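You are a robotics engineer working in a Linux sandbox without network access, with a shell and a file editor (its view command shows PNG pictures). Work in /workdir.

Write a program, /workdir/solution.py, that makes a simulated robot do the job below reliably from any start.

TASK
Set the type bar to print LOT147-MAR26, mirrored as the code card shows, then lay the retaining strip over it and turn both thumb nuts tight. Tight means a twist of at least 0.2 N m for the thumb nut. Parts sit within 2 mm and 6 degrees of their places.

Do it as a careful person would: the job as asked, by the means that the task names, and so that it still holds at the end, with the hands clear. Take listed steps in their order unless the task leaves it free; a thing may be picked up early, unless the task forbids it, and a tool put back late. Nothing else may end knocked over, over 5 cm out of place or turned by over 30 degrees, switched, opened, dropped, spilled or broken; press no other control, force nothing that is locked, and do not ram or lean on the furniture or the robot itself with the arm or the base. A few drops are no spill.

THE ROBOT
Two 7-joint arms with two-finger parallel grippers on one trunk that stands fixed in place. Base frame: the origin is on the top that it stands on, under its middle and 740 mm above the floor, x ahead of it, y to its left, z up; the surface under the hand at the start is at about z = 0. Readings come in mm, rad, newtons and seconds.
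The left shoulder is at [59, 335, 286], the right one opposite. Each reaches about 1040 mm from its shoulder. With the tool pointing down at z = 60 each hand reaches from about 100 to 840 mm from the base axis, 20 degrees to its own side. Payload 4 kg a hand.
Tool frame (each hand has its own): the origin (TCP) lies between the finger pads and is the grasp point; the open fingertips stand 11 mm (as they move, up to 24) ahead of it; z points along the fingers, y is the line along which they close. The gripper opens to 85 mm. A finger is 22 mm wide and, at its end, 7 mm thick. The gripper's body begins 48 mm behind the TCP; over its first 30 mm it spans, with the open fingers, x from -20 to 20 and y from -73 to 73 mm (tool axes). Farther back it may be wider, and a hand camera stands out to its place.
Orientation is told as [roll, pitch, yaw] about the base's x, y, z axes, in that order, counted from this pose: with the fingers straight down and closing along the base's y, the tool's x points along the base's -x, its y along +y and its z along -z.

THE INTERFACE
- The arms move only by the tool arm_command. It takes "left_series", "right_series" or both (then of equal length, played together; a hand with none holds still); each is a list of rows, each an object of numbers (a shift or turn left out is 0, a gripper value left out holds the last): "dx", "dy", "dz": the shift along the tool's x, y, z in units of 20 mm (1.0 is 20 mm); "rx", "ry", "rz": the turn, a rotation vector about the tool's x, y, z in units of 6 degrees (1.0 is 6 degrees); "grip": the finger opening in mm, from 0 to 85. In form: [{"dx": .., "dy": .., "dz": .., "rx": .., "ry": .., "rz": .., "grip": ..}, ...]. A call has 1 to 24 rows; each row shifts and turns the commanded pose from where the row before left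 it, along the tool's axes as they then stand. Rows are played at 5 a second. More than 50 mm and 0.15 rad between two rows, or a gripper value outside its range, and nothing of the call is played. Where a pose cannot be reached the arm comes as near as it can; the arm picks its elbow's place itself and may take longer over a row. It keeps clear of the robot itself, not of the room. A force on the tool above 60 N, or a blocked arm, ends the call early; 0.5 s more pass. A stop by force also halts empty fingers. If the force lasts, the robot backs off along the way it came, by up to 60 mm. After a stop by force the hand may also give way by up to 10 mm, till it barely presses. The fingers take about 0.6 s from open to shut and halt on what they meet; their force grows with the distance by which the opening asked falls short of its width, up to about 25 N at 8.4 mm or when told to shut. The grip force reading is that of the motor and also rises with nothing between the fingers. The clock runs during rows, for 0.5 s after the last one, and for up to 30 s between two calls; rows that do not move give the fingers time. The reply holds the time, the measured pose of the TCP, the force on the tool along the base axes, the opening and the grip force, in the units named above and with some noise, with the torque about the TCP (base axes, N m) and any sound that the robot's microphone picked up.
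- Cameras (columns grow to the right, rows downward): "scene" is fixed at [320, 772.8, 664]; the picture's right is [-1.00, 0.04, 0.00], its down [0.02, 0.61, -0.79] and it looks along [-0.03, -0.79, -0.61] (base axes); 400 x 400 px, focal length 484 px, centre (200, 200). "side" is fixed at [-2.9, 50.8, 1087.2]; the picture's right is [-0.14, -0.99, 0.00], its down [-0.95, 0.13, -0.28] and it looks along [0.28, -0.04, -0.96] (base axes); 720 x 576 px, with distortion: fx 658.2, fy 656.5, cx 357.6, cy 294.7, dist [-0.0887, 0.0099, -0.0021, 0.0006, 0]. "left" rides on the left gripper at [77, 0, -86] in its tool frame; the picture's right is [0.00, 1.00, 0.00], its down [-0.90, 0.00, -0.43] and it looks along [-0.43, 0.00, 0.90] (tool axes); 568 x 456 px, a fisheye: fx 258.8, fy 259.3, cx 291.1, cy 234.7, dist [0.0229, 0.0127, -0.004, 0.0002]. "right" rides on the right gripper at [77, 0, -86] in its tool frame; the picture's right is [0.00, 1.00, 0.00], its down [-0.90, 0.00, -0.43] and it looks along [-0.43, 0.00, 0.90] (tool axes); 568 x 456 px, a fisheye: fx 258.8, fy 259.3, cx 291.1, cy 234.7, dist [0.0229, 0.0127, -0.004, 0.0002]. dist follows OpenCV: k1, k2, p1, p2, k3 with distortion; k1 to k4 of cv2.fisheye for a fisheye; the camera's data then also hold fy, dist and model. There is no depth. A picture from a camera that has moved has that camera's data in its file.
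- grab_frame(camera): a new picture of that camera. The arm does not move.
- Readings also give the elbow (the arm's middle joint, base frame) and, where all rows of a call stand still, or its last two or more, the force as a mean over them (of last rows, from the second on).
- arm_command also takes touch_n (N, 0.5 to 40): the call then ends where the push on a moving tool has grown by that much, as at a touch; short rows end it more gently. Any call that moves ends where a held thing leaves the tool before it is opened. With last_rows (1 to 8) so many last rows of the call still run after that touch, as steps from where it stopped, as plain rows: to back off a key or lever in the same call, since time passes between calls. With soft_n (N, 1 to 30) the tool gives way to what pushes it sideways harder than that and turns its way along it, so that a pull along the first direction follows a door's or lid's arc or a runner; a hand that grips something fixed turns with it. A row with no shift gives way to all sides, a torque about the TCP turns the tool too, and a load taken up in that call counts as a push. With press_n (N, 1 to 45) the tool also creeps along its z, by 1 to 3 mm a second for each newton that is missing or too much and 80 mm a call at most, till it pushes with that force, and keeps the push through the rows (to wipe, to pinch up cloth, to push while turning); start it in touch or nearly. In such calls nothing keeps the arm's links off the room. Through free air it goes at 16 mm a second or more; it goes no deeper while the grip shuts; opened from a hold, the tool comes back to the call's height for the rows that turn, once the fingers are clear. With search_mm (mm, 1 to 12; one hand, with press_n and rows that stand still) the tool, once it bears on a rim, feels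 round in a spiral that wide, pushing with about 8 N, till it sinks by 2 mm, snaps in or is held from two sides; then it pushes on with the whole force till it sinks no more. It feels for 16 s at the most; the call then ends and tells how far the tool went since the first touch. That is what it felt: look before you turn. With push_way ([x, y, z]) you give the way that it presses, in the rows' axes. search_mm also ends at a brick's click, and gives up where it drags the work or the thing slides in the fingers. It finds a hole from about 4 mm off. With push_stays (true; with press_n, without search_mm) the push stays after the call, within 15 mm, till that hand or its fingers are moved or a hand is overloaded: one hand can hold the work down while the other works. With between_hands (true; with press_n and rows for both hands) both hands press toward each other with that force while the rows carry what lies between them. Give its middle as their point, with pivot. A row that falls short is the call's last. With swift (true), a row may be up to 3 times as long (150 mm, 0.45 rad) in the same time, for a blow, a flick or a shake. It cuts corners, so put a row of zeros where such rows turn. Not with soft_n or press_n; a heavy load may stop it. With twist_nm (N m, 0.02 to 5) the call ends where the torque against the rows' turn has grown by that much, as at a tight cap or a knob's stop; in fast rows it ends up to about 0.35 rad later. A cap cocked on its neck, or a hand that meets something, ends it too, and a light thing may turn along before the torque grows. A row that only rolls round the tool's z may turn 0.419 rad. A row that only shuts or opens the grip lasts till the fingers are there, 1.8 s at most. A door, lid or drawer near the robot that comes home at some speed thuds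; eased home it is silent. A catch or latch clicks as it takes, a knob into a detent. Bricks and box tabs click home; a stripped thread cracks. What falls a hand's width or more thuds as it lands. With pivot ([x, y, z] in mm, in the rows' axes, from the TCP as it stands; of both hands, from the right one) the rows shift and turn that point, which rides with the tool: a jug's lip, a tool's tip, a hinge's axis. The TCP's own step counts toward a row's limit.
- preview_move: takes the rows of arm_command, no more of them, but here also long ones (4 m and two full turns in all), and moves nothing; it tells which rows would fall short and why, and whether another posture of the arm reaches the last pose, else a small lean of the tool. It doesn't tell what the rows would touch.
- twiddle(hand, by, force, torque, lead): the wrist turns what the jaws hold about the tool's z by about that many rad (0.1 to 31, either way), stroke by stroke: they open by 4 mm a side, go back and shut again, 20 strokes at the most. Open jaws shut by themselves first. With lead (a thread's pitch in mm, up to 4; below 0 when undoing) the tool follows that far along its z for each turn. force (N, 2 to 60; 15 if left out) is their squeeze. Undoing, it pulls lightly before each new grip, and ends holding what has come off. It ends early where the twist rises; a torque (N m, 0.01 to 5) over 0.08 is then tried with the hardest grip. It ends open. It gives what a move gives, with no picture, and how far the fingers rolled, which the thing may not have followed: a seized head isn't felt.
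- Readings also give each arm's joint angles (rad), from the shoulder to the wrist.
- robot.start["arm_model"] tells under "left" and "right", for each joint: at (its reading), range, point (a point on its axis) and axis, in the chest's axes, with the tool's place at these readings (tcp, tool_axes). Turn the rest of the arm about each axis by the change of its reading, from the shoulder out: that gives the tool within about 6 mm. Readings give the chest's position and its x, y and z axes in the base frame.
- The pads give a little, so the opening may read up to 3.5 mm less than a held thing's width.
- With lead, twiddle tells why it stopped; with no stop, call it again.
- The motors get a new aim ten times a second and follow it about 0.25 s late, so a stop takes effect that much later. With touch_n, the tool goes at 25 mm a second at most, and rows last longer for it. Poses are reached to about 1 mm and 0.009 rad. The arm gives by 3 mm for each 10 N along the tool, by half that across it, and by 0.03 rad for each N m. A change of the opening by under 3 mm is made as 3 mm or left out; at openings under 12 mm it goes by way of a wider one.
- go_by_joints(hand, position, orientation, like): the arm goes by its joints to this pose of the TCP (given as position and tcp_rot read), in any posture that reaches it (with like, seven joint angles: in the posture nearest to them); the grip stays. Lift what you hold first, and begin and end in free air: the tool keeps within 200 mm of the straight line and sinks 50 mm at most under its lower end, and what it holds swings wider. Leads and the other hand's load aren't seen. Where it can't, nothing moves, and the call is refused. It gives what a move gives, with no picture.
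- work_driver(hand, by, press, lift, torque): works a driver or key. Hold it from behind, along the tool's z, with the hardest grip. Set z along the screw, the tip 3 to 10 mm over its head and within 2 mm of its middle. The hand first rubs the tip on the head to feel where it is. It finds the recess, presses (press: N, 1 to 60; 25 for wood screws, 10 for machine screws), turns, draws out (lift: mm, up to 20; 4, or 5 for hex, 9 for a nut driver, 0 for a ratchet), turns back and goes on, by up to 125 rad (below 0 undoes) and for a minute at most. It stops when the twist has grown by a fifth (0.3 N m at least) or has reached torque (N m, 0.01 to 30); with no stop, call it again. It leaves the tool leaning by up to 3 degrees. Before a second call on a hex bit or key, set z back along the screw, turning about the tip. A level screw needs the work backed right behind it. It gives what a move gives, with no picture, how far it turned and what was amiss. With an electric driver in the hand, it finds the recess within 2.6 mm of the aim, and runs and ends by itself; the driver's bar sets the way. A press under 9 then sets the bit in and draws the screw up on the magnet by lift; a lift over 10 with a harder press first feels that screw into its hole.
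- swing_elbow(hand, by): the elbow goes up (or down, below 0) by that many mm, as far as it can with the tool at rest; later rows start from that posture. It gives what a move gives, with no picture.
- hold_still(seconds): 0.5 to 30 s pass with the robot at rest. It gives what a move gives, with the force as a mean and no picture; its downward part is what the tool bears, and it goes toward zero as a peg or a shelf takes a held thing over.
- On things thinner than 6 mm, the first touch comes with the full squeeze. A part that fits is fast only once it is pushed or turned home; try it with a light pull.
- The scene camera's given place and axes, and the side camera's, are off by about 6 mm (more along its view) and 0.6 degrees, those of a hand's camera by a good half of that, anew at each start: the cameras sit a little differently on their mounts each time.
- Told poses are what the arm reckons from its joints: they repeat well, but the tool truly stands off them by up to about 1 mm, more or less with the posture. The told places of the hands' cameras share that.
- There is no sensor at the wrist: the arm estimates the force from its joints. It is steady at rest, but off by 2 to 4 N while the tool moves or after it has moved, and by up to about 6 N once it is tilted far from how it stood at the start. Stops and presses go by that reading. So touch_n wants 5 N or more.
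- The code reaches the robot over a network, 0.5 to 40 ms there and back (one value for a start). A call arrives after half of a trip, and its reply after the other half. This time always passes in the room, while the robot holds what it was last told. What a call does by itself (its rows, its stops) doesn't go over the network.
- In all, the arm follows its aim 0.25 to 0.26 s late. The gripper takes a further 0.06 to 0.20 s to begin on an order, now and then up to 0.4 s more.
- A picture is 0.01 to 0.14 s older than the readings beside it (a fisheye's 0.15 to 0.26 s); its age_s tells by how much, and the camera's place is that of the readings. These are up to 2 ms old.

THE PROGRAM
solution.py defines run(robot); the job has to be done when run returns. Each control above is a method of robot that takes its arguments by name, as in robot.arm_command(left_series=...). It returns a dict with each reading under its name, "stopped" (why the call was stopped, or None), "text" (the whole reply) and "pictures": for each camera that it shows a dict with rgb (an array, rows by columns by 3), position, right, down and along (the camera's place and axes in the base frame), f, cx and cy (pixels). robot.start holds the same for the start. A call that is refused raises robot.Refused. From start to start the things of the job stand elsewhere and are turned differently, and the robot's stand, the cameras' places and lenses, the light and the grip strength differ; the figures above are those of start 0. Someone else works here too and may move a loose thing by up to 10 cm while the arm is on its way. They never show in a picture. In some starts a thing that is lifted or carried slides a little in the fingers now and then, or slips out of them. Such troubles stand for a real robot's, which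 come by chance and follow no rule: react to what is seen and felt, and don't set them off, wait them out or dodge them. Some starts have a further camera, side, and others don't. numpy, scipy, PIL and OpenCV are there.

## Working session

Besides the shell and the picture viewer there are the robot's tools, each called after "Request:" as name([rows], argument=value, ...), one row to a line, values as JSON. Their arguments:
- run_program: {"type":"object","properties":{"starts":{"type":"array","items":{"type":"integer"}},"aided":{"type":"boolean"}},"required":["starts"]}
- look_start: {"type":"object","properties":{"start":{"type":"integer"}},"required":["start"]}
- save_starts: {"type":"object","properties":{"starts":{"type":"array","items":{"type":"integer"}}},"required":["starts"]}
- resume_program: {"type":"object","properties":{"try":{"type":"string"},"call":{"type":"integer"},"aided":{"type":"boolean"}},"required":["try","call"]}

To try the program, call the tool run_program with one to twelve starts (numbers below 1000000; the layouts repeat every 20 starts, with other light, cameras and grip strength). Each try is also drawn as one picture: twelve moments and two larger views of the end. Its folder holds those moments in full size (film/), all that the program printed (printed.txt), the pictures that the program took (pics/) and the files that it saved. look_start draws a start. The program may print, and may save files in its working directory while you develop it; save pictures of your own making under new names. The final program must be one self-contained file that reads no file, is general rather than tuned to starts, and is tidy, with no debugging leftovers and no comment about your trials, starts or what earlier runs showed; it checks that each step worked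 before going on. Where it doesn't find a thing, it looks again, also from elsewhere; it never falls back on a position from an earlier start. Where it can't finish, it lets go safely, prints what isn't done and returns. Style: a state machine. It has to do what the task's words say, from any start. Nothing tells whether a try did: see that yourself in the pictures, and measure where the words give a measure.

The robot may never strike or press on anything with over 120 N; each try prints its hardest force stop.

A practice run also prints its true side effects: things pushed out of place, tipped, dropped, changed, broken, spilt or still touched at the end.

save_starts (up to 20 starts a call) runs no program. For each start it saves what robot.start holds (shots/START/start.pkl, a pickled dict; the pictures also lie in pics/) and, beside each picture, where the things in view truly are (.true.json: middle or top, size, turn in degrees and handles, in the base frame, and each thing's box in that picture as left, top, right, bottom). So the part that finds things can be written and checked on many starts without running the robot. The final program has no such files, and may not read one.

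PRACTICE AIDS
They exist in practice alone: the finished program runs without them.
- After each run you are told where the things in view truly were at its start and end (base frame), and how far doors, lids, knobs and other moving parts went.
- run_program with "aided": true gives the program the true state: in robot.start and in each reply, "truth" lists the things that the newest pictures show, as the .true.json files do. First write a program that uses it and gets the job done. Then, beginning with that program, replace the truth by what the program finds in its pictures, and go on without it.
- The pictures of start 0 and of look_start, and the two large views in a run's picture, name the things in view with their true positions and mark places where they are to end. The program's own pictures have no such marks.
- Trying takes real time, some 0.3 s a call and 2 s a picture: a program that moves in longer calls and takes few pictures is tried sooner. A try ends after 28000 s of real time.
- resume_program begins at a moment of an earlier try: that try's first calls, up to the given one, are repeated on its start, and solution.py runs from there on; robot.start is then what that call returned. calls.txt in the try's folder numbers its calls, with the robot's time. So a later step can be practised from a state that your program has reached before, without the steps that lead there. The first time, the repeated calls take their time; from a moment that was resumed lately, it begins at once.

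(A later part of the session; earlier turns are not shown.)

View /workdir/v/side0.png

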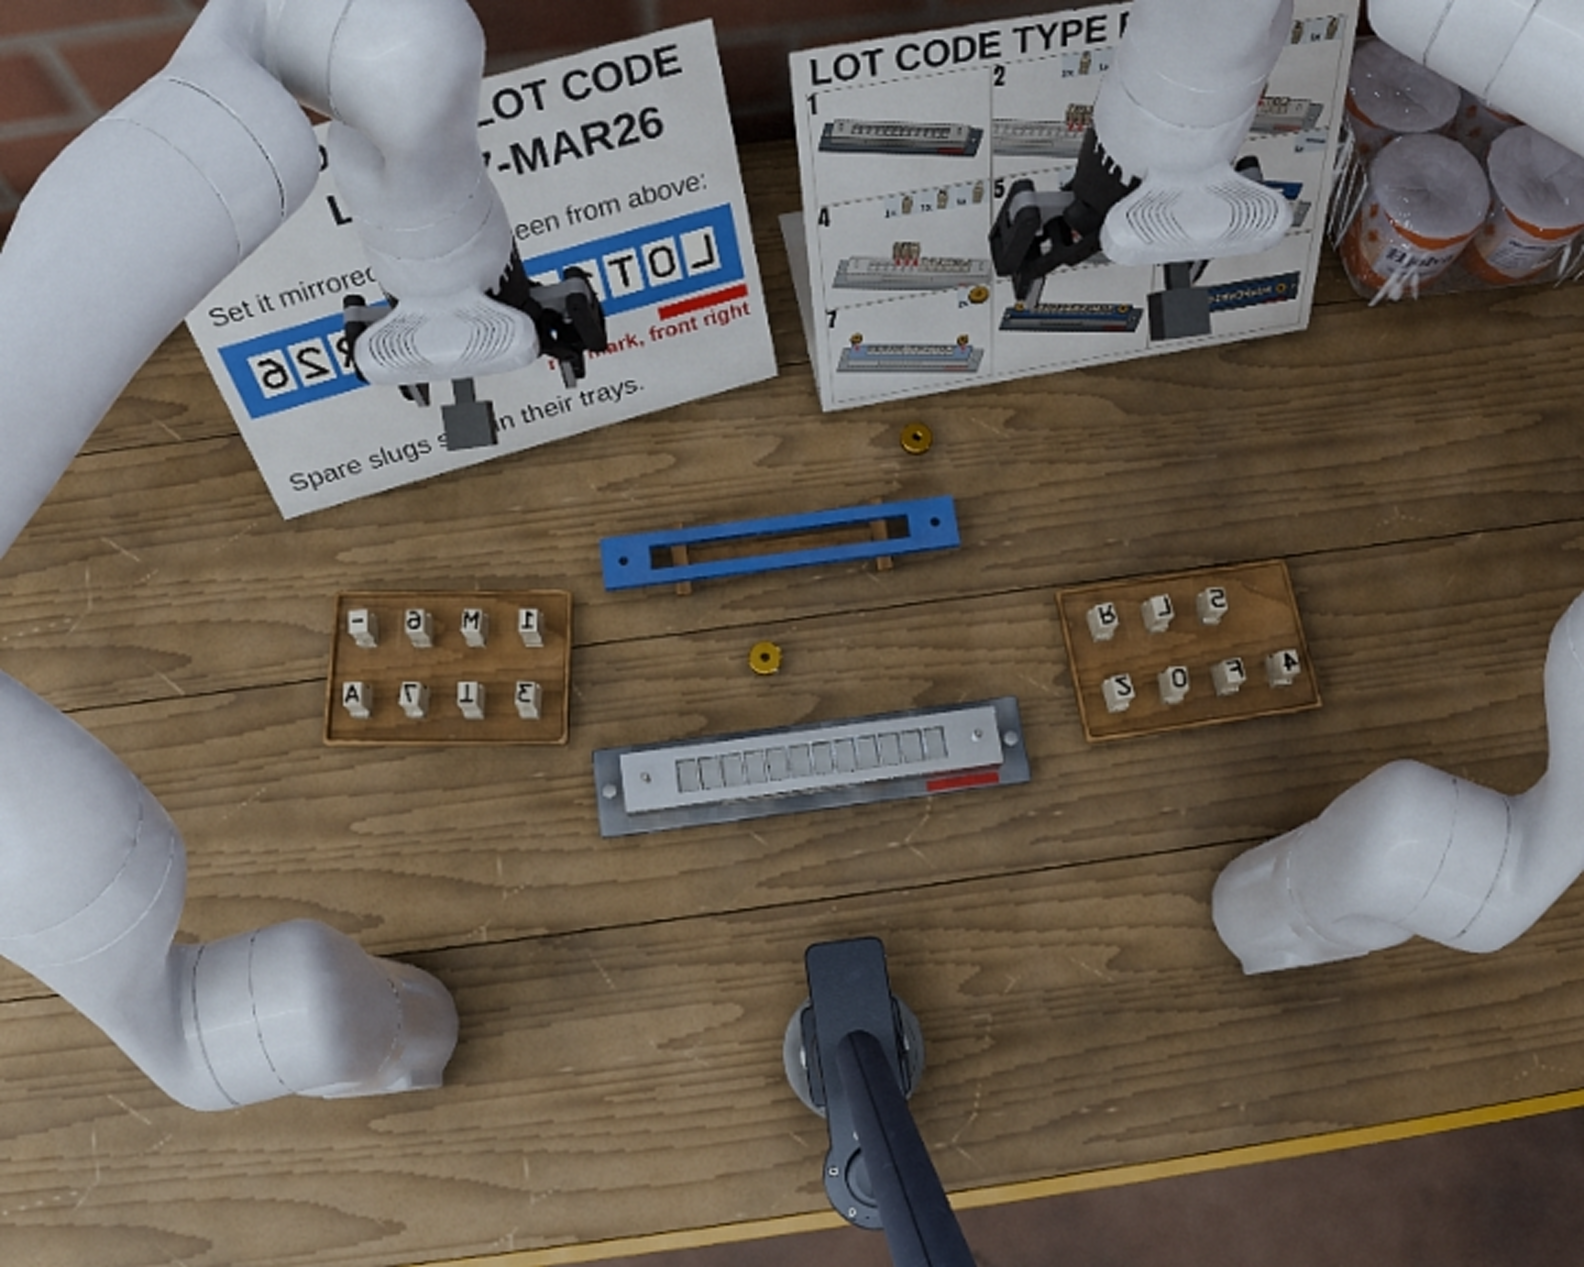

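View /workdir/v/scenes.png

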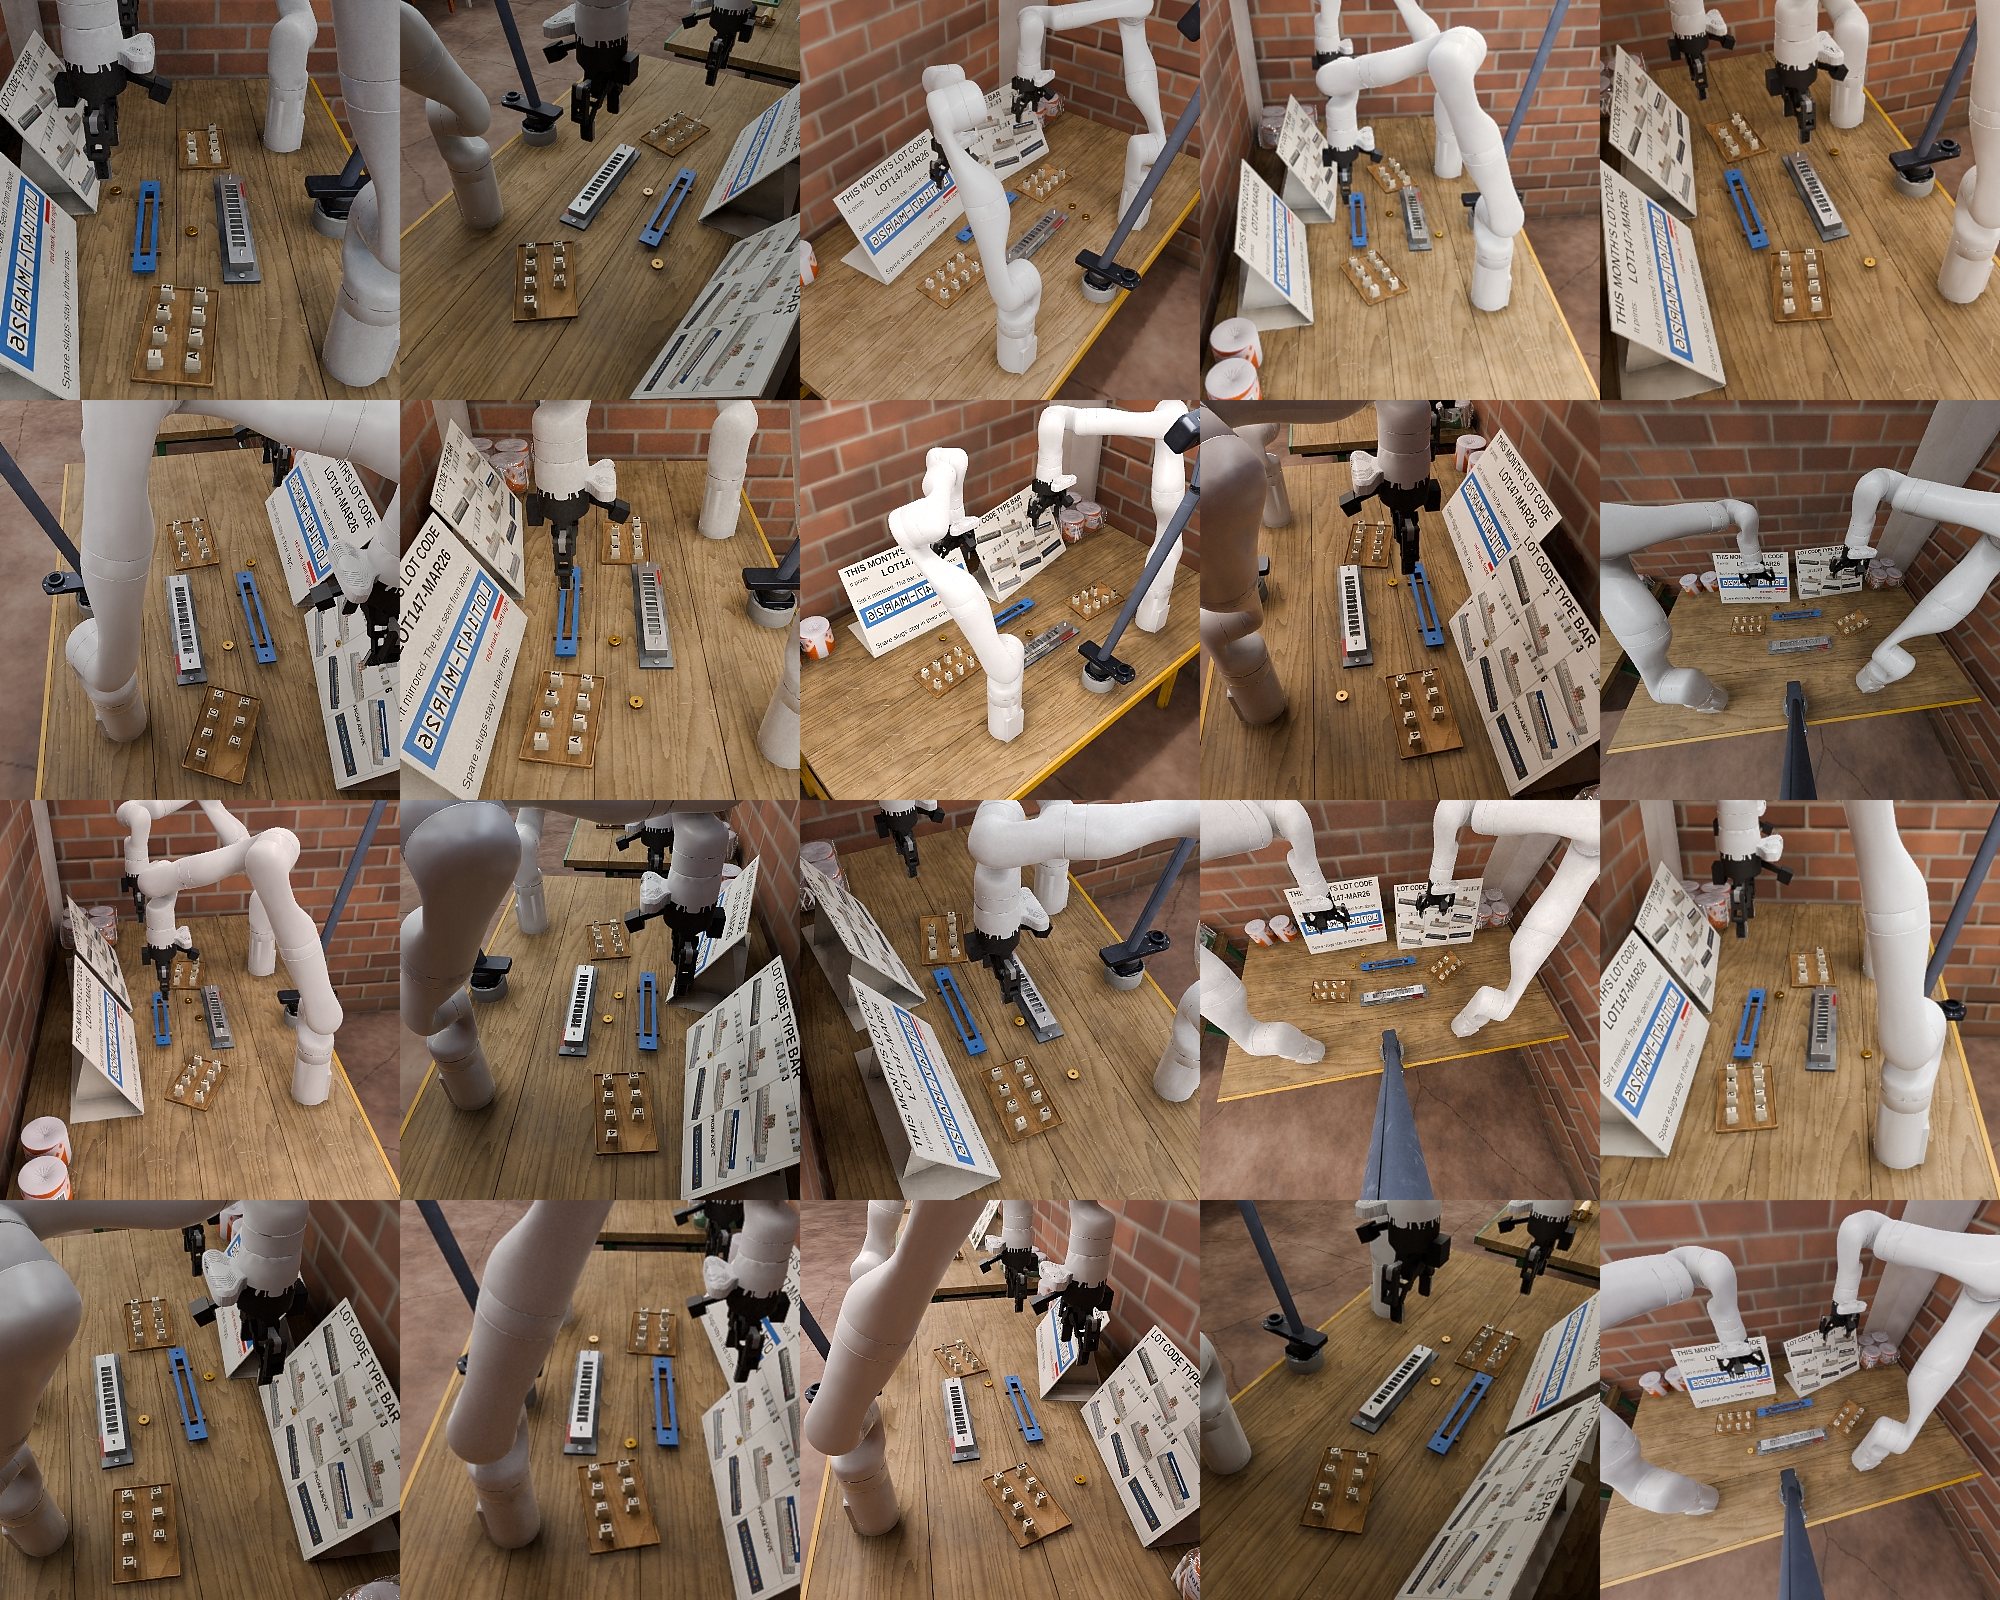

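Request:
look_start(start=3)

```text
time: 0.0
left_position: [421.6, 183.9, 273.2]
left_tcp_rot: [0.0, 0.0, 0.0]
left_ft_force: [0.0, 0.0, 0.0]
left_ft_torque: [0.0, 0.0, 0.0]
left_gripper_width: 85.2
left_grasp_force: 0.1
left_joint angles: [-0.264, 0.346, -0.867, 1.684, 0.278, 1.239, 2.475]
left_elbow: [192.0, 373.0, 683.0]
right_position: [456.6, -294.1, 342.3]
right_tcp_rot: [0.0, 0.002, -0.002]
right_ft_force: [0.0, 0.0, 0.0]
right_ft_torque: [0.0, 0.0, 0.0]
right_gripper_width: 85.2
right_grasp_force: 0.0
right_joint angles: [-0.761, 0.55, -1.424, 1.478, 0.543, 1.574, 2.503]
right_elbow: [207.9, -486.0, 648.0]
chest position: [-0.0, 0.0, 285.9]
chest axes: [[1.0, -0.0004, 0.0], [0.0004, 1.0, 0.0], [0.0, 0.0, 1.0]]
pictures: runs/002_start3/pics/000_scene.png, runs/002_start3/pics/000_right.png, runs/002_start3/pics/000_left.png, runs/002_start3/pics/000_side.png
```

```bash
cd /workdir; python3 - <<'E'
import cv2,numpy as np,glob
ims=[cv2.imread(f'shots/{i}/pics/000_side.png') for i in range(20)]
print([i.shape for i in ims])
ims=[cv2.resize(i,(500,400),interpolation=cv2.INTER_AREA) for i in ims]
cv2.imwrite('v/sides.png',np.vstack([np.hstack(ims[r*4:r*4+4]) for r in range(5)]))
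ims=[cv2.imread(f'shots/{i}/pics/000_right.png') for i in range(20)]
print([i.shape for i in ims])
ims=[cv2.resize(i,(500,400),interpolation=cv2.INTER_AREA) for i in ims]
cv2.imwrite('v/rights.png',np.vstack([np.hstack(ims[r*4:r*4+4]) for r in range(5)]))
E
```

```text
[(576, 720, 3), (576, 720, 3), (576, 720, 3), (576, 720, 3), (576, 720, 3), (576, 720, 3), (576, 720, 3), (576, 720, 3), (576, 720, 3), (576, 720, 3), (576, 720, 3), (576, 720, 3), (576, 720, 3), (576, 720, 3), (576, 720, 3), (576, 720, 3), (576, 720, 3), (576, 720, 3), (576, 720, 3), (576, 720, 3)]
[(456, 568, 3), (456, 568, 3), (456, 568, 3), (456, 568, 3), (456, 568, 3), (456, 568, 3), (456, 568, 3), (456, 568, 3), (456, 568, 3), (456, 568, 3), (456, 568, 3), (456, 568, 3), (456, 568, 3), (456, 568, 3), (456, 568, 3), (456, 568, 3), (456, 568, 3), (456, 568, 3), (456, 568, 3), (456, 568, 3)]
```

View /workdir/v/rights.png

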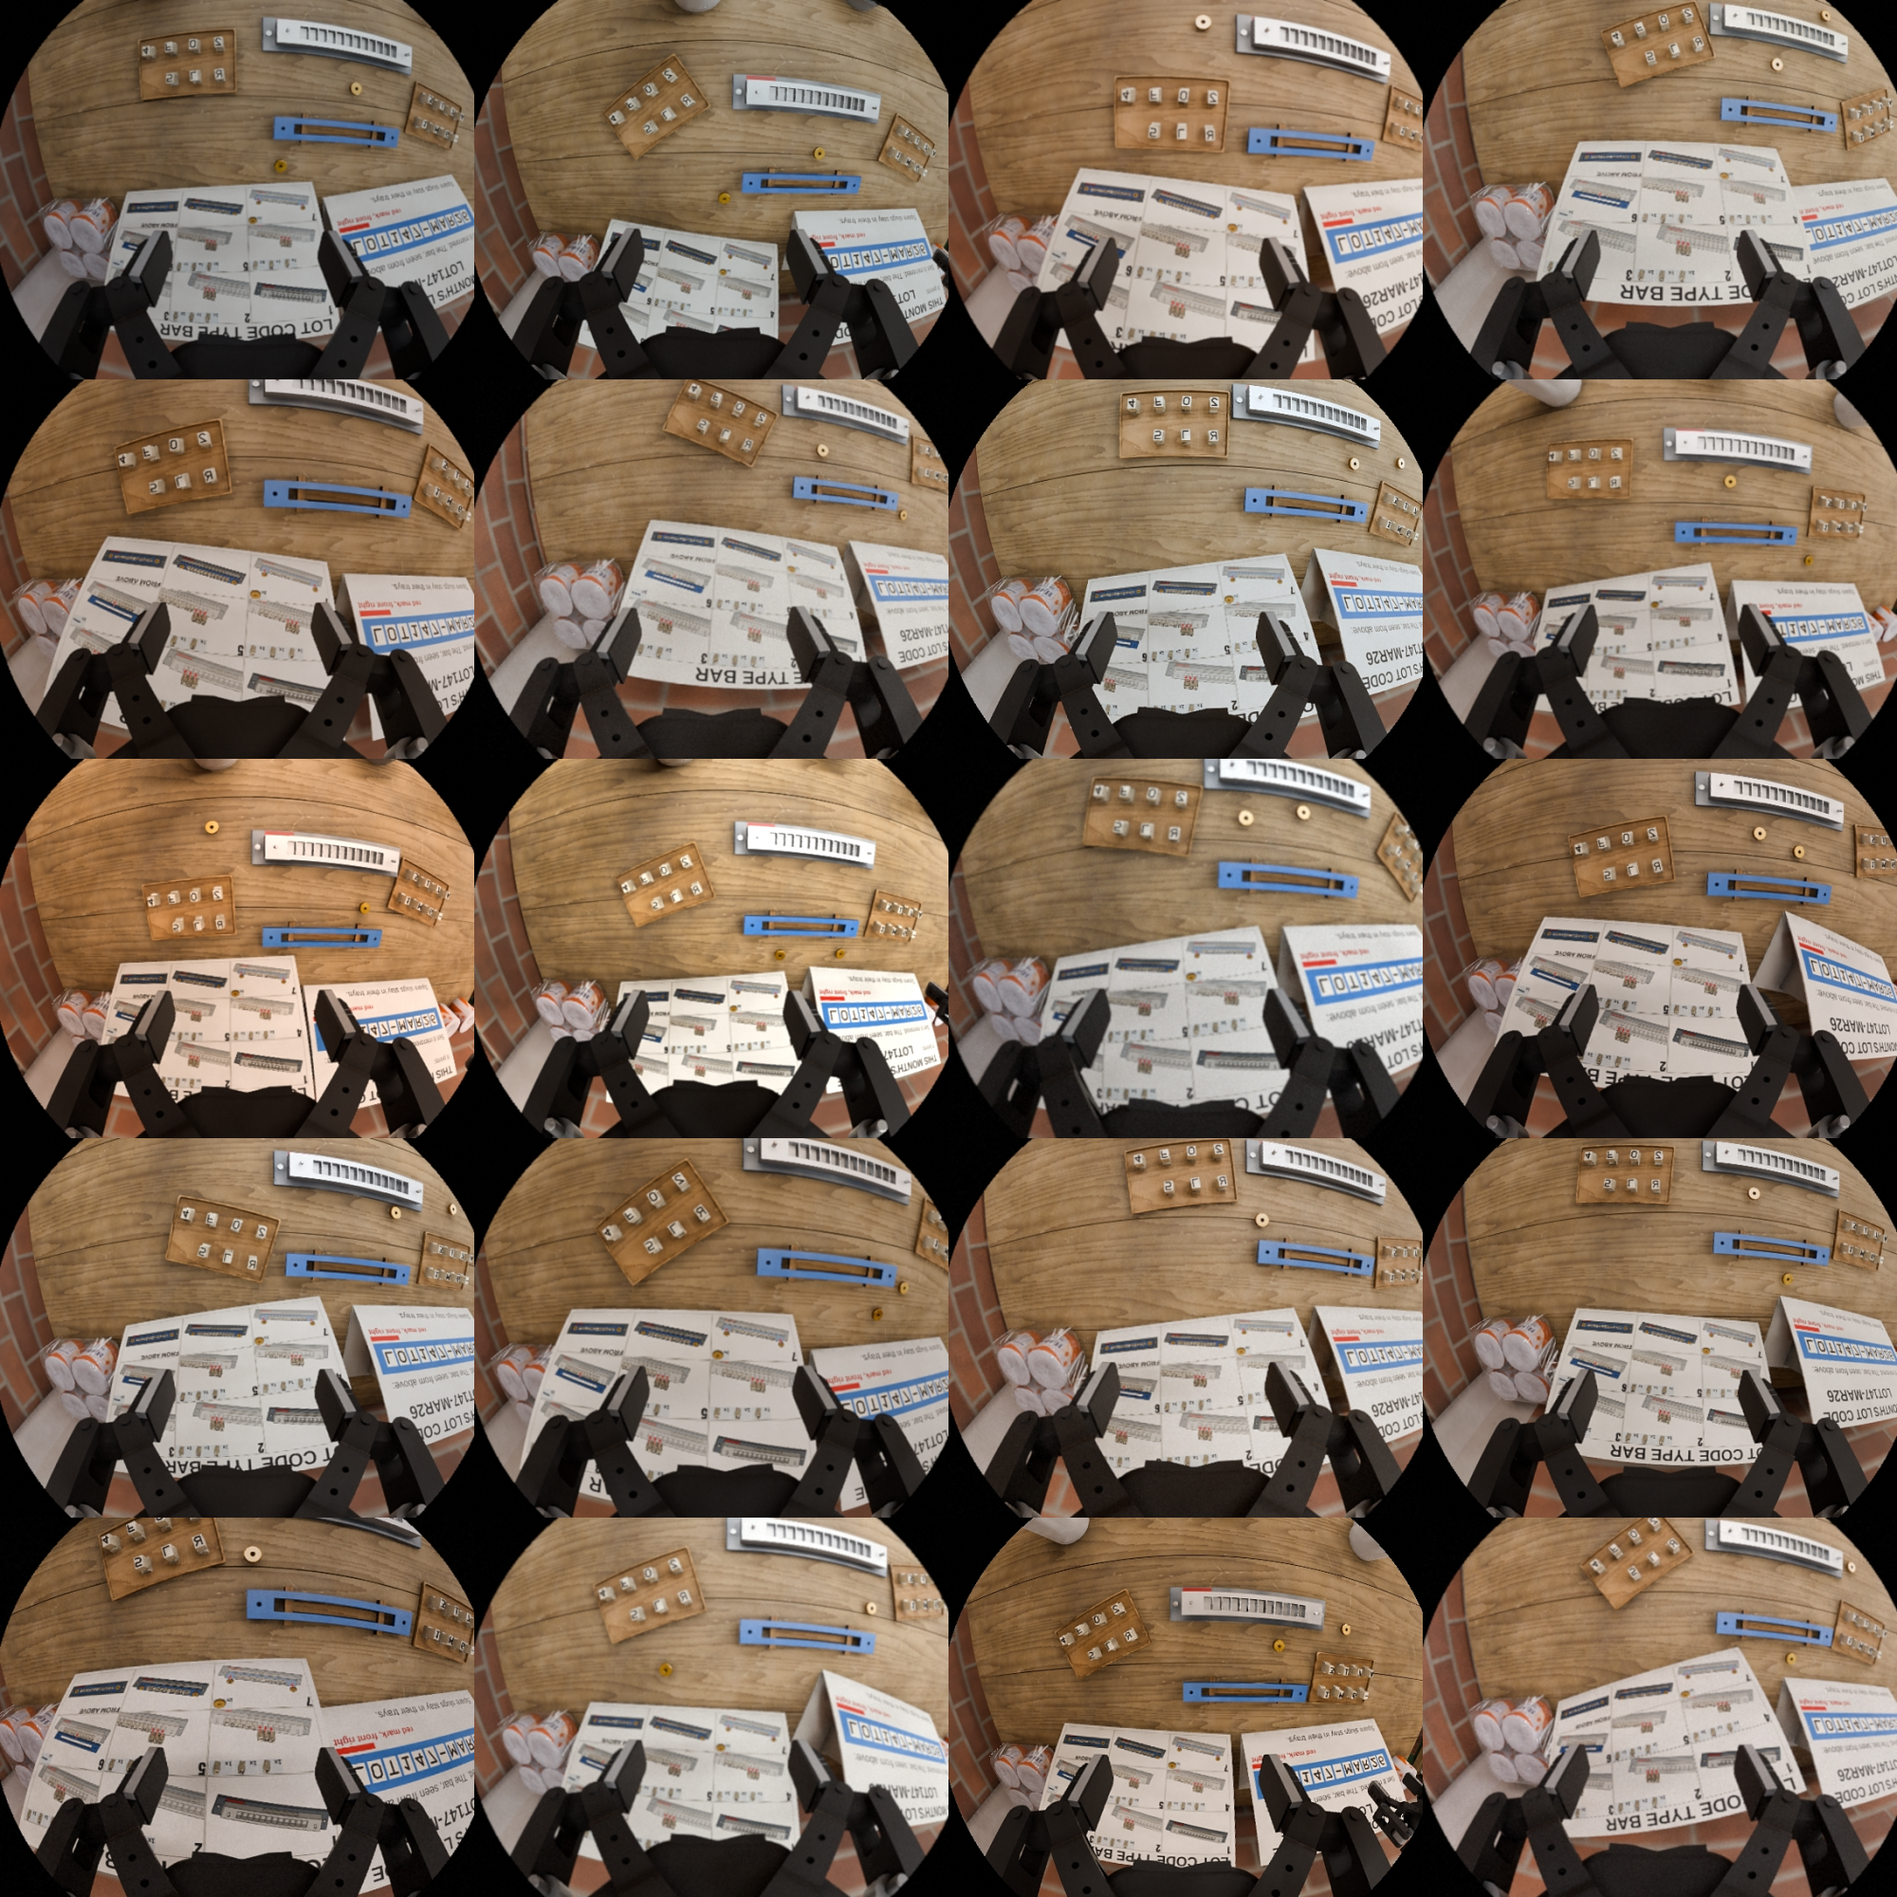

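View /workdir/runs/002_start3/pics/000_side.png

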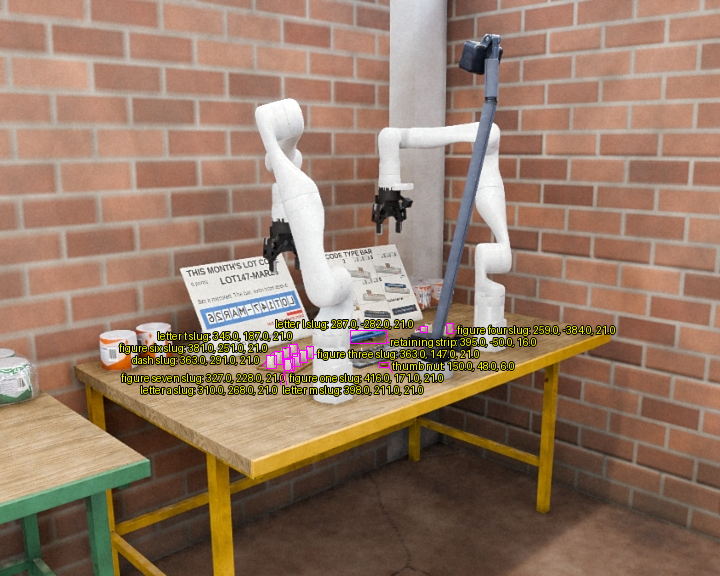

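```bash
cd /workdir; ls -R runs; python3 - <<'E'
import pickle,json,glob
for i in range(20):
    s=pickle.load(open(f'shots/{i}/start.pkl','rb'))
    for h in ['left','right']:
        p=s['pictures'][h]
        print(i,h,p['f'],p['cx'],p['cy'],p['fy'],p['dist'],p['position']-s[h+'_position'],p['along'])
E
python3 - <<'E'
import json
for c in ['left','right','scene']:
    print([ (t['name'],t['size']) for t in json.load(open(f'/workdir/shots/4/pics/000_{c}.true.json'))['things']][-5:])
E
fc-list | head -50; find / -name "*.ttf" 2>/dev/null | head
```

```text
runs:
002_start3

runs/002_start3:
pics

runs/002_start3/pics:
000_left.json
000_left.png
000_right.json
000_right.png
000_scene.json
000_scene.png
000_side.json
000_side.png
0 left 258.8 291.1 234.7 259.3 [ 0.0229  0.0127 -0.004   0.0002] [-75.9   0.7  86.1] [ 4.296e-01 -5.000e-04 -9.030e-01]
0 right 258.8 291.1 234.7 259.3 [ 0.0229  0.0127 -0.004   0.0002] [-76.1   0.3  86.5] [ 0.4311 -0.     -0.9022]
1 left 258.8 291.1 234.7 259.3 [ 0.0229  0.0127 -0.004   0.0002] [-77.7  -0.3  86.1] [ 4.301e-01  9.000e-04 -9.028e-01]
1 right 258.8 291.1 234.7 259.3 [ 0.0229  0.0127 -0.004   0.0002] [-77.5  -0.1  86.2] [ 0.4306  0.0014 -0.9025]
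2 left 258.8 291.1 234.7 259.3 [ 0.0229  0.0127 -0.004   0.0002] [-77.7   0.7  86.2] [ 0.4297  0.001  -0.9029]
2 right 258.8 291.1 234.7 259.3 [ 0.0229  0.0127 -0.004   0.0002] [-77.5   1.   86.6] [ 4.316e-01  4.000e-04 -9.021e-01]
3 left 258.8 291.1 234.7 259.3 [ 0.0229  0.0127 -0.004   0.0002] [-76.9  -0.9  86.1] [ 4.310e-01  5.000e-04 -9.023e-01]
3 right 258.8 291.1 234.7 259.3 [ 0.0229  0.0127 -0.004   0.0002] [-77.   -0.6  86.8] [ 0.4296 -0.001  -0.9031]
4 left 258.8 291.1 234.7 259.3 [ 0.0229  0.0127 -0.004   0.0002] [-75.9  -0.8  86. ] [ 4.285e-01  2.000e-04 -9.036e-01]
4 right 258.8 291.1 234.7 259.3 [ 0.0229  0.0127 -0.004   0.0002] [-76.2  -0.5  86.3] [ 4.294e-01 -1.000e-04 -9.031e-01]
5 left 258.8 291.1 234.7 259.3 [ 0.0229  0.0127 -0.004   0.0002] [-77.3  -0.9  85.7] [ 4.294e-01  3.000e-04 -9.031e-01]
5 right 258.8 291.1 234.7 259.3 [ 0.0229  0.0127 -0.004   0.0002] [-77.6  -0.2  86.6] [ 4.295e-01 -2.000e-04 -9.031e-01]
6 left 258.8 291.1 234.7 259.3 [ 0.0229  0.0127 -0.004   0.0002] [-76.7   1.5  85.8] [ 0.4321 -0.0014 -0.9018]
6 right 258.8 291.1 234.7 259.3 [ 0.0229  0.0127 -0.004   0.0002] [-76.4   0.8  86.2] [ 0.4335 -0.0021 -0.9012]
7 left 258.8 291.1 234.7 259.3 [ 0.0229  0.0127 -0.004   0.0002] [-75.8   0.8  86. ] [ 0.4317  0.0011 -0.902 ]
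7 right 258.8 291.1 234.7 259.3 [ 0.0229  0.0127 -0.004   0.0002] [-75.6   0.   86.7] [ 0.4309  0.0011 -0.9024]
8 left 258.8 291.1 234.7 259.3 [ 0.0229  0.0127 -0.004   0.0002] [-76.    0.6  86.1] [ 4.288e-01 -9.000e-04 -9.034e-01]
8 right 258.8 291.1 234.7 259.3 [ 0.0229  0.0127 -0.004   0.0002] [-76.2   0.1  86.3] [ 0.4294 -0.0017 -0.9031]
9 left 258.8 291.1 234.7 259.3 [ 0.0229  0.0127 -0.004   0.0002] [-76.5   1.6  86.1] [ 0.4317 -0.0024 -0.9021]
9 right 258.8 291.1 234.7 259.3 [ 0.0229  0.0127 -0.004   0.0002] [-76.4   0.4  86.3] [ 4.319e-01 -3.000e-04 -9.019e-01]
10 left 258.8 291.1 234.7 259.3 [ 0.0229  0.0127 -0.004   0.0002] [-77.9   0.4  86. ] [ 0.4308 -0.0015 -0.9025]
10 right 258.8 291.1 234.7 259.3 [ 0.0229  0.0127 -0.004   0.0002] [-77.1   0.7  86.2] [ 4.313e-01 -7.000e-04 -9.022e-01]
11 left 258.8 291.1 234.7 259.3 [ 0.0229  0.0127 -0.004   0.0002] [-75.9  -1.   86.2] [ 4.311e-01 -2.000e-04 -9.023e-01]
11 right 258.8 291.1 234.7 259.3 [ 0.0229  0.0127 -0.004   0.0002] [-76.5  -1.3  86.7] [ 0.432  -0.0014 -0.9019]
12 left 258.8 291.1 234.7 259.3 [ 0.0229  0.0127 -0.004   0.0002] [-77.7   0.4  86. ] [ 4.301e-01 -9.000e-04 -9.027e-01]
12 right 258.8 291.1 234.7 259.3 [ 0.0229  0.0127 -0.004   0.0002] [-77.3   0.5  86.4] [ 0.4309 -0.0027 -0.9024]
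13 left 258.8 291.1 234.7 259.3 [ 0.0229  0.0127 -0.004   0.0002] [-77.7  -0.9  86. ] [ 0.4315  0.0023 -0.9022]
13 right 258.8 291.1 234.7 259.3 [ 0.0229  0.0127 -0.004   0.0002] [-77.3   0.   86.3] [ 0.4293  0.0022 -0.9032]
14 left 258.8 291.1 234.7 259.3 [ 0.0229  0.0127 -0.004   0.0002] [-77.3  -0.8  86.1] [ 4.311e-01 -8.000e-04 -9.023e-01]
14 right 258.8 291.1 234.7 259.3 [ 0.0229  0.0127 -0.004   0.0002] [-77.8  -0.1  86.4] [ 4.321e-01  3.000e-04 -9.018e-01]
15 left 258.8 291.1 234.7 259.3 [ 0.0229  0.0127 -0.004   0.0002] [-76.   -0.7  86. ] [ 4.310e-01  1.000e-04 -9.023e-01]
15 right 258.8 291.1 234.7 259.3 [ 0.0229  0.0127 -0.004   0.0002] [-76.5  -0.2  86.1] [ 4.329e-01 -7.000e-04 -9.015e-01]
16 left 258.8 291.1 234.7 259.3 [ 0.0229  0.0127 -0.004   0.0002] [-76.1  -0.3  85.9] [ 0.4307  0.     -0.9025]
16 right 258.8 291.1 234.7 259.3 [ 0.0229  0.0127 -0.004   0.0002] [-76.6  -0.5  86.4] [ 0.4313 -0.0014 -0.9022]
17 left 258.8 291.1 234.7 259.3 [ 0.0229  0.0127 -0.004   0.0002] [-76.2  -0.9  86. ] [ 0.4321  0.0015 -0.9018]
17 right 258.8 291.1 234.7 259.3 [ 0.0229  0.0127 -0.004   0.0002] [-77.8  -1.3  86.2] [ 0.4318  0.0026 -0.902 ]
18 left 258.8 291.1 234.7 259.3 [ 0.0229  0.0127 -0.004   0.0002] [-75.5   0.2  85.8] [ 0.4311 -0.0016 -0.9023]
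18 right 258.8 291.1 234.7 259.3 [ 0.0229  0.0127 -0.004   0.0002] [-75.7  -0.3  86.7] [ 0.4308 -0.0026 -0.9025]
19 left 258.8 291.1 234.7 259.3 [ 0.0229  0.0127 -0.004   0.0002] [-77.1  -1.4  86.1] [ 0.4313  0.0015 -0.9023]
19 right 258.8 291.1 234.7 259.3 [ 0.0229  0.0127 -0.004   0.0002] [-77.4  -0.6  86.6] [ 0.432   0.0011 -0.9019]
[('figure six slug', [14.0, 24.0, 34.0]), ('retaining strip', [282.0, 42.0, 8.0]), ('thumb nut', [26.0, 26.0, 12.0]), ('thumb nut', [26.0, 26.0, 12.0]), ('type leaflet', [420.0, 193.0, 265.0])]
[('figure six slug', [14.0, 24.0, 34.0]), ('retaining strip', [282.0, 42.0, 8.0]), ('thumb nut', [26.0, 26.0, 12.0]), ('thumb nut', [26.0, 26.0, 12.0]), ('type leaflet', [420.0, 193.0, 265.0])]
[('figure six slug', [14.0, 24.0, 34.0]), ('retaining strip', [282.0, 42.0, 8.0]), ('thumb nut', [26.0, 26.0, 12.0]), ('thumb nut', [26.0, 26.0, 12.0]), ('type leaflet', [420.0, 193.0, 265.0])]
```

```bash
mkdir -p /workdir/dev; cd /workdir; cat > dev/base.py <<'E'
import math, time, pickle
import numpy as np, cv2
from scipy.spatial.transform import Rotation as Rot
R0=np.diag([-1.,1.,-1.])
def rot_of(rpy): return Rot.from_euler('xyz',rpy).as_matrix()@R0
def down(yaw,pitch=0,roll=0): return rot_of([0,0,math.radians(yaw)])@Rot.from_euler('xy',[roll,pitch],degrees=True).as_matrix()
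class Ex:
    def __init__(s,robot):
        s.r=robot; s.last=robot.start; s.n=0; s.log=[]
    def pose(s,h): return np.array(s.last[h+'_position']),rot_of(s.last[h+'_tcp_rot'])
    def rows(s,h,p,R,step=45.,astep=0.14,grip=None,frm=None):
        p0,Ra=frm or s.pose(h)
        rv=Rot.from_matrix(Ra.T@R).as_rotvec()
        n=max(1,math.ceil(np.linalg.norm(p-p0)/step),math.ceil(np.linalg.norm(rv)/astep))
        out=[]
        for i in range(n):
            Ri=Ra@Rot.from_rotvec(rv*i/n).as_matrix()
            d=Ri.T@(p-p0)/n/20; w=np.degrees(rv/n)/6
            row=dict(dx=d[0],dy=d[1],dz=d[2],rx=w[0],ry=w[1],rz=w[2])
            row={k:float(v) for k,v in row.items()}
            if grip is not None: row['grip']=float(grip)
            out.append(row)
        return out
    def go(s,h,p,R,step=45.,grip=None,verbose=True,**kw):
        p=np.array(p,float)
        rows=s.rows(h,p,R,step,grip=grip)
        for i in range(0,len(rows),24):
            t=time.time()
            s.last=s.r.arm_command(**{h+'_series':rows[i:i+24]},**kw)
            if s.last['stopped']: break
        q,Q=s.pose(h)
        if verbose: print(h,'go',p.round(1),'err',(q-p).round(2),np.degrees(Rot.from_matrix(Q@R.T).as_rotvec()).round(2),'q',s.last[h+'_joint angles'],'F',s.last[h+'_ft_force'],'w',s.last[h+'_gripper_width'],'t',s.last['time'],s.last['stopped'],list(s.last['pictures']),'rt %.1f'%(time.time()-t))
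    def grip(s,h,g):
        s.last=s.r.arm_command(**{h+'_series':[dict(grip=float(g))]})
        print('grip',g,s.last[h+'_gripper_width'],s.last[h+'_grasp_force'],s.last['time'])
    def snap(s,cam,tag=''):
        t=time.time()
        r=s.r.grab_frame(camera=cam)
        p=dict(r['pictures'][cam])
        if cam in('left','right'):
            p['tcp']=np.array(r.get(cam+'_position',s.last[cam+'_position'])); p['rpy']=np.array(r.get(cam+'_tcp_rot',s.last[cam+'_tcp_rot']))
        p['cam']=cam; p['tag']=tag; p['truth']=r.get('truth')
        pickle.dump(p,open(f'snap_{s.n:03d}.pkl','wb'))
        print('snap',s.n,cam,tag,'rt %.1f'%(time.time()-t), r.get('time')); s.n+=1
        return r
E
cat > dev/ex1.py <<'E'
def run(robot):
    e=Ex(robot)
    print(robot.start.get('truth'))
    print([a for a in dir(robot) if not a.startswith('_')])
    e.go('left',[420,200,330],down(0,-25))
    print(e.last['text']); print(list(e.last))
    r=e.snap('left','card'); print(r['text']); print(list(r))
    e.go('right',[420,-240,300],down(0,-25)); e.snap('right','leaflet')
    e.go('right',[440,-240,220],down(0,-20)); e.snap('right','leaflet')
    e.go('right',[440,-150,220],down(0,-20)); e.snap('right','leaflet')
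    e.go('right',[300,-300,120],down(0)); e.snap('right','tray')
    e.go('right',[270,-300,120],down(-90)); e.snap('right','tray')
    e.go('right',[297,-284,65],down(-90)); e.snap('right','tray')
    e.go('right',[270,-300,120],down(-180)); e.snap('right','tray')
    e.go('right',[270,-300,120],down(-270)); e.snap('right','tray')
    e.go('left',[330,330,250],down(0))
    e.go('right',[230,-80,120],down(-270)); e.snap('right','bar')
    e.go('right',[230,50,120],down(-270)); e.snap('right','bar')
    e.go('right',[230,-80,120],down(-180)); e.snap('right','bar')
    e.go('right',[230,-80,120],down(-90)); e.snap('right','bar')
    e.go('right',[230,-80,70],down(-90)); e.snap('right','bar')
    e.go('right',[230,80,70],down(-90)); e.snap('right','bar')
    e.go('right',[260,0,150],down(0)); e.snap('right','bar')
    e.go('right',[260,-80,70],down(0)); e.snap('right','bar')
    e.go('right',[260,80,70],down(0)); e.snap('right','bar')
    e.go('right',[320,24,40],down(0)); e.snap('right','nut')
    e.go('right',[320,24,80],down(0));
    e.go('right',[400,-80,70],down(0)); e.snap('right','strip')
    e.go('right',[420,0,140],down(0)); e.snap('right','strip')
E
cat dev/base.py dev/ex1.py > solution.py
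```

```text
(no output)
```

Request:
run_program(starts=[0], aided=true)

```text
start 0: the program ran to its end; ended at 46 s after 44 calls; force stops 0; side effects: none; picture: runs/003_start0/film.png
truly, at the start (base frame, mm): letter l slug middle [297.0, -284.0, 21.0], turned -86.0 degrees; letter o slug middle [239.0, -285.0, 21.0], turned -93.0 degrees; letter t slug middle [299.0, 251.0, 21.0], turned 84.0 degrees; figure one slug middle [351.0, 200.0, 21.0], turned -96.0 degrees; figure four slug middle [240.0, -373.0, 21.0], turned -91.0 degrees; figure seven slug middle [305.0, 295.0, 21.0], turned -101.0 degrees; dash slug middle [368.0, 331.0, 21.0], turned -92.0 degrees; letter m slug middle [356.0, 244.0, 21.0], turned -101.0 degrees; letter a slug middle [310.0, 339.0, 21.0], turned -94.0 degrees; letter r slug middle [296.0, -240.0, 21.0], turned 96.0 degrees; figure two slug middle [238.0, -241.0, 21.0], turned 94.0 degrees; figure six slug middle [362.0, 288.0, 21.0], turned -94.0 degrees; retaining strip middle [395.0, 0.0, 16.0], turned -90.0 degrees; thumb nut middle [304.0, 24.0, 6.0], turned 51.0 degrees; thumb nut middle [473.0, -123.0, 6.0], turned -83.0 degrees; code card middle [605.0, 205.0, 133.0], turned -80.0 degrees
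truly, at the end (base frame, mm): letter l slug middle [297.0, -284.0, 21.0], turned -86.0 degrees; letter o slug middle [239.0, -285.0, 21.0], turned -93.0 degrees; letter t slug middle [299.0, 251.0, 21.0], turned 84.0 degrees; figure one slug middle [351.0, 200.0, 21.0], turned -96.0 degrees; figure four slug middle [240.0, -373.0, 21.0], turned -91.0 degrees; figure seven slug middle [305.0, 295.0, 21.0], turned -101.0 degrees; dash slug middle [368.0, 331.0, 21.0], turned -92.0 degrees; letter m slug middle [356.0, 244.0, 21.0], turned -101.0 degrees; letter a slug middle [310.0, 339.0, 21.0], turned -94.0 degrees; letter r slug middle [296.0, -240.0, 21.0], turned 96.0 degrees; figure two slug middle [238.0, -241.0, 21.0], turned 94.0 degrees; figure six slug middle [362.0, 288.0, 21.0], turned -94.0 degrees; retaining strip middle [395.0, 0.0, 16.0], turned -90.0 degrees; thumb nut middle [304.0, 24.0, 6.0], turned 51.0 degrees; thumb nut middle [473.0, -123.0, 6.0], turned -83.0 degrees; strip rest middle [395.0, 0.0, 6.0], turned -90.0 degrees
 [-0.29 -0.11 -0.16] q [0.894, 0.305, -0.099, 2.232, 0.059, 0.609, -2.613] F [0.7, 0.6, -0.8] w 85.1 t 23.2 None [] rt 1.4
snap 9 right bar rt 1.7 None
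right go [230.  50. 120.] err [-0.3  0.7  1. ] [0.29 0.4  0.3 ] q [1.075, 0.494, -0.093, 1.883, 0.051, 0.764, -2.758] F [1.0, 0.7, -1.8] w 85.1 t 24.5 None [] rt 1.1
snap 10 right bar rt 1.8 None
right go [230. -80. 120.] err [ 0.4 -0.6  0.1] [ 0.4  -0.4  -0.09] q [0.541, 0.346, -0.532, 2.234, 0.304, 0.62, -1.299] F [-0.6, 0.3, 0.4] w 85.1 t 27.5 None [] rt 2.6
snap 11 right bar rt 1.7 None
right go [230. -80. 120.] err [ 0.   0.  -0.8] [-0.11  0.17  0.22] q [0.222, 0.504, -1.0, 2.213, 0.637, 0.749, -0.08] F [-0.7, 0.4, -0.6] w 85.1 t 30.5 None [] rt 2.7
snap 12 right bar rt 1.8 None
right go [230. -80.  70.] err [-0.1 -0.3  0. ] [-0.17  0.29 -0.01] q [0.368, 0.595, -0.819, 2.272, 0.806, 0.6, -0.234] F [1.5, -0.4, 0.0] w 85.1 t 31.5 None [] rt 1.0
snap 13 right bar rt 1.7 None
right go [230.  80.  70.] err [ 0.5  0.3 -0.6] [-0.4  -0.11 -0.01] q [0.677, 0.801, -0.792, 1.812, 0.745, 0.864, -0.265] F [-1.4, 1.0, -1.0] w 85.1 t 32.9 None [] rt 1.3
snap 14 right bar rt 1.7 None
right go [260.   0. 150.] err [-0.8 -0.3  0.7] [ 0.4  -0.23  0.  ] q [0.213, 0.822, -1.353, 1.927, 0.894, 1.171, 1.229] F [0.0, 1.5, -2.4] w 85.1 t 35.9 None [] rt 2.6
snap 15 right bar rt 2.0 None
right go [260. -80.  70.] err [-0.7 -0.8  0. ] [ 0.17  0.23 -0.23] q [0.089, 0.885, -1.244, 2.218, 1.115, 0.946, 1.098] F [-1.7, -0.1, -0.9] w 85.1 t 37.2 None [] rt 1.3
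snap 16 right bar rt 1.8 None
right go [260.  80.  70.] err [ 0.4 -0.1 -0.4] [-0.17 -0.17 -0.23] q [0.473, 1.014, -1.152, 1.768, 1.045, 1.117, 1.143] F [-0.1, 0.9, -0.2] w 85.1 t 39.3 None [] rt 2.0
snap 17 right bar rt 1.9 None
right go [320.  24.  40.] err [-0.2 -0.3  0.4] [-0.    0.11  0.4 ] q [0.281, 1.054, -1.133, 1.847, 1.126, 1.059, 1.255] F [-0.7, 1.1, -0.7] w 85.1 t 40.4 None [] rt 1.3
snap 18 right nut rt 1.8 None
right go [320.  24.  80.] err [ 0.6  1.3 -1.5] [ 0.    0.   -0.11] q [0.262, 0.993, -1.187, 1.817, 1.042, 1.119, 1.3] F [0.5, 2.5, -0.8] w 85.1 t 42.0 None [] rt 1.3
right go [400. -80.  70.] err [0.  0.4 1. ] [ 0.    0.   -0.11] q [-0.066, 1.005, -1.213, 1.885, 1.084, 1.108, 1.543] F [0.3, 0.7, -0.3] w 85.1 t 43.9 None [] rt 2.1
snap 19 right strip rt 1.7 None
right go [420.   0. 140.] err [-0.8 -1.3  0. ] [ 0.    0.   -0.11] q [0.099, 0.976, -1.264, 1.588, 0.956, 1.307, 1.63] F [0.0, -0.6, -0.5] w 85.1 t 45.8 None [] rt 1.7
snap 20 right strip rt 1.8 None
```

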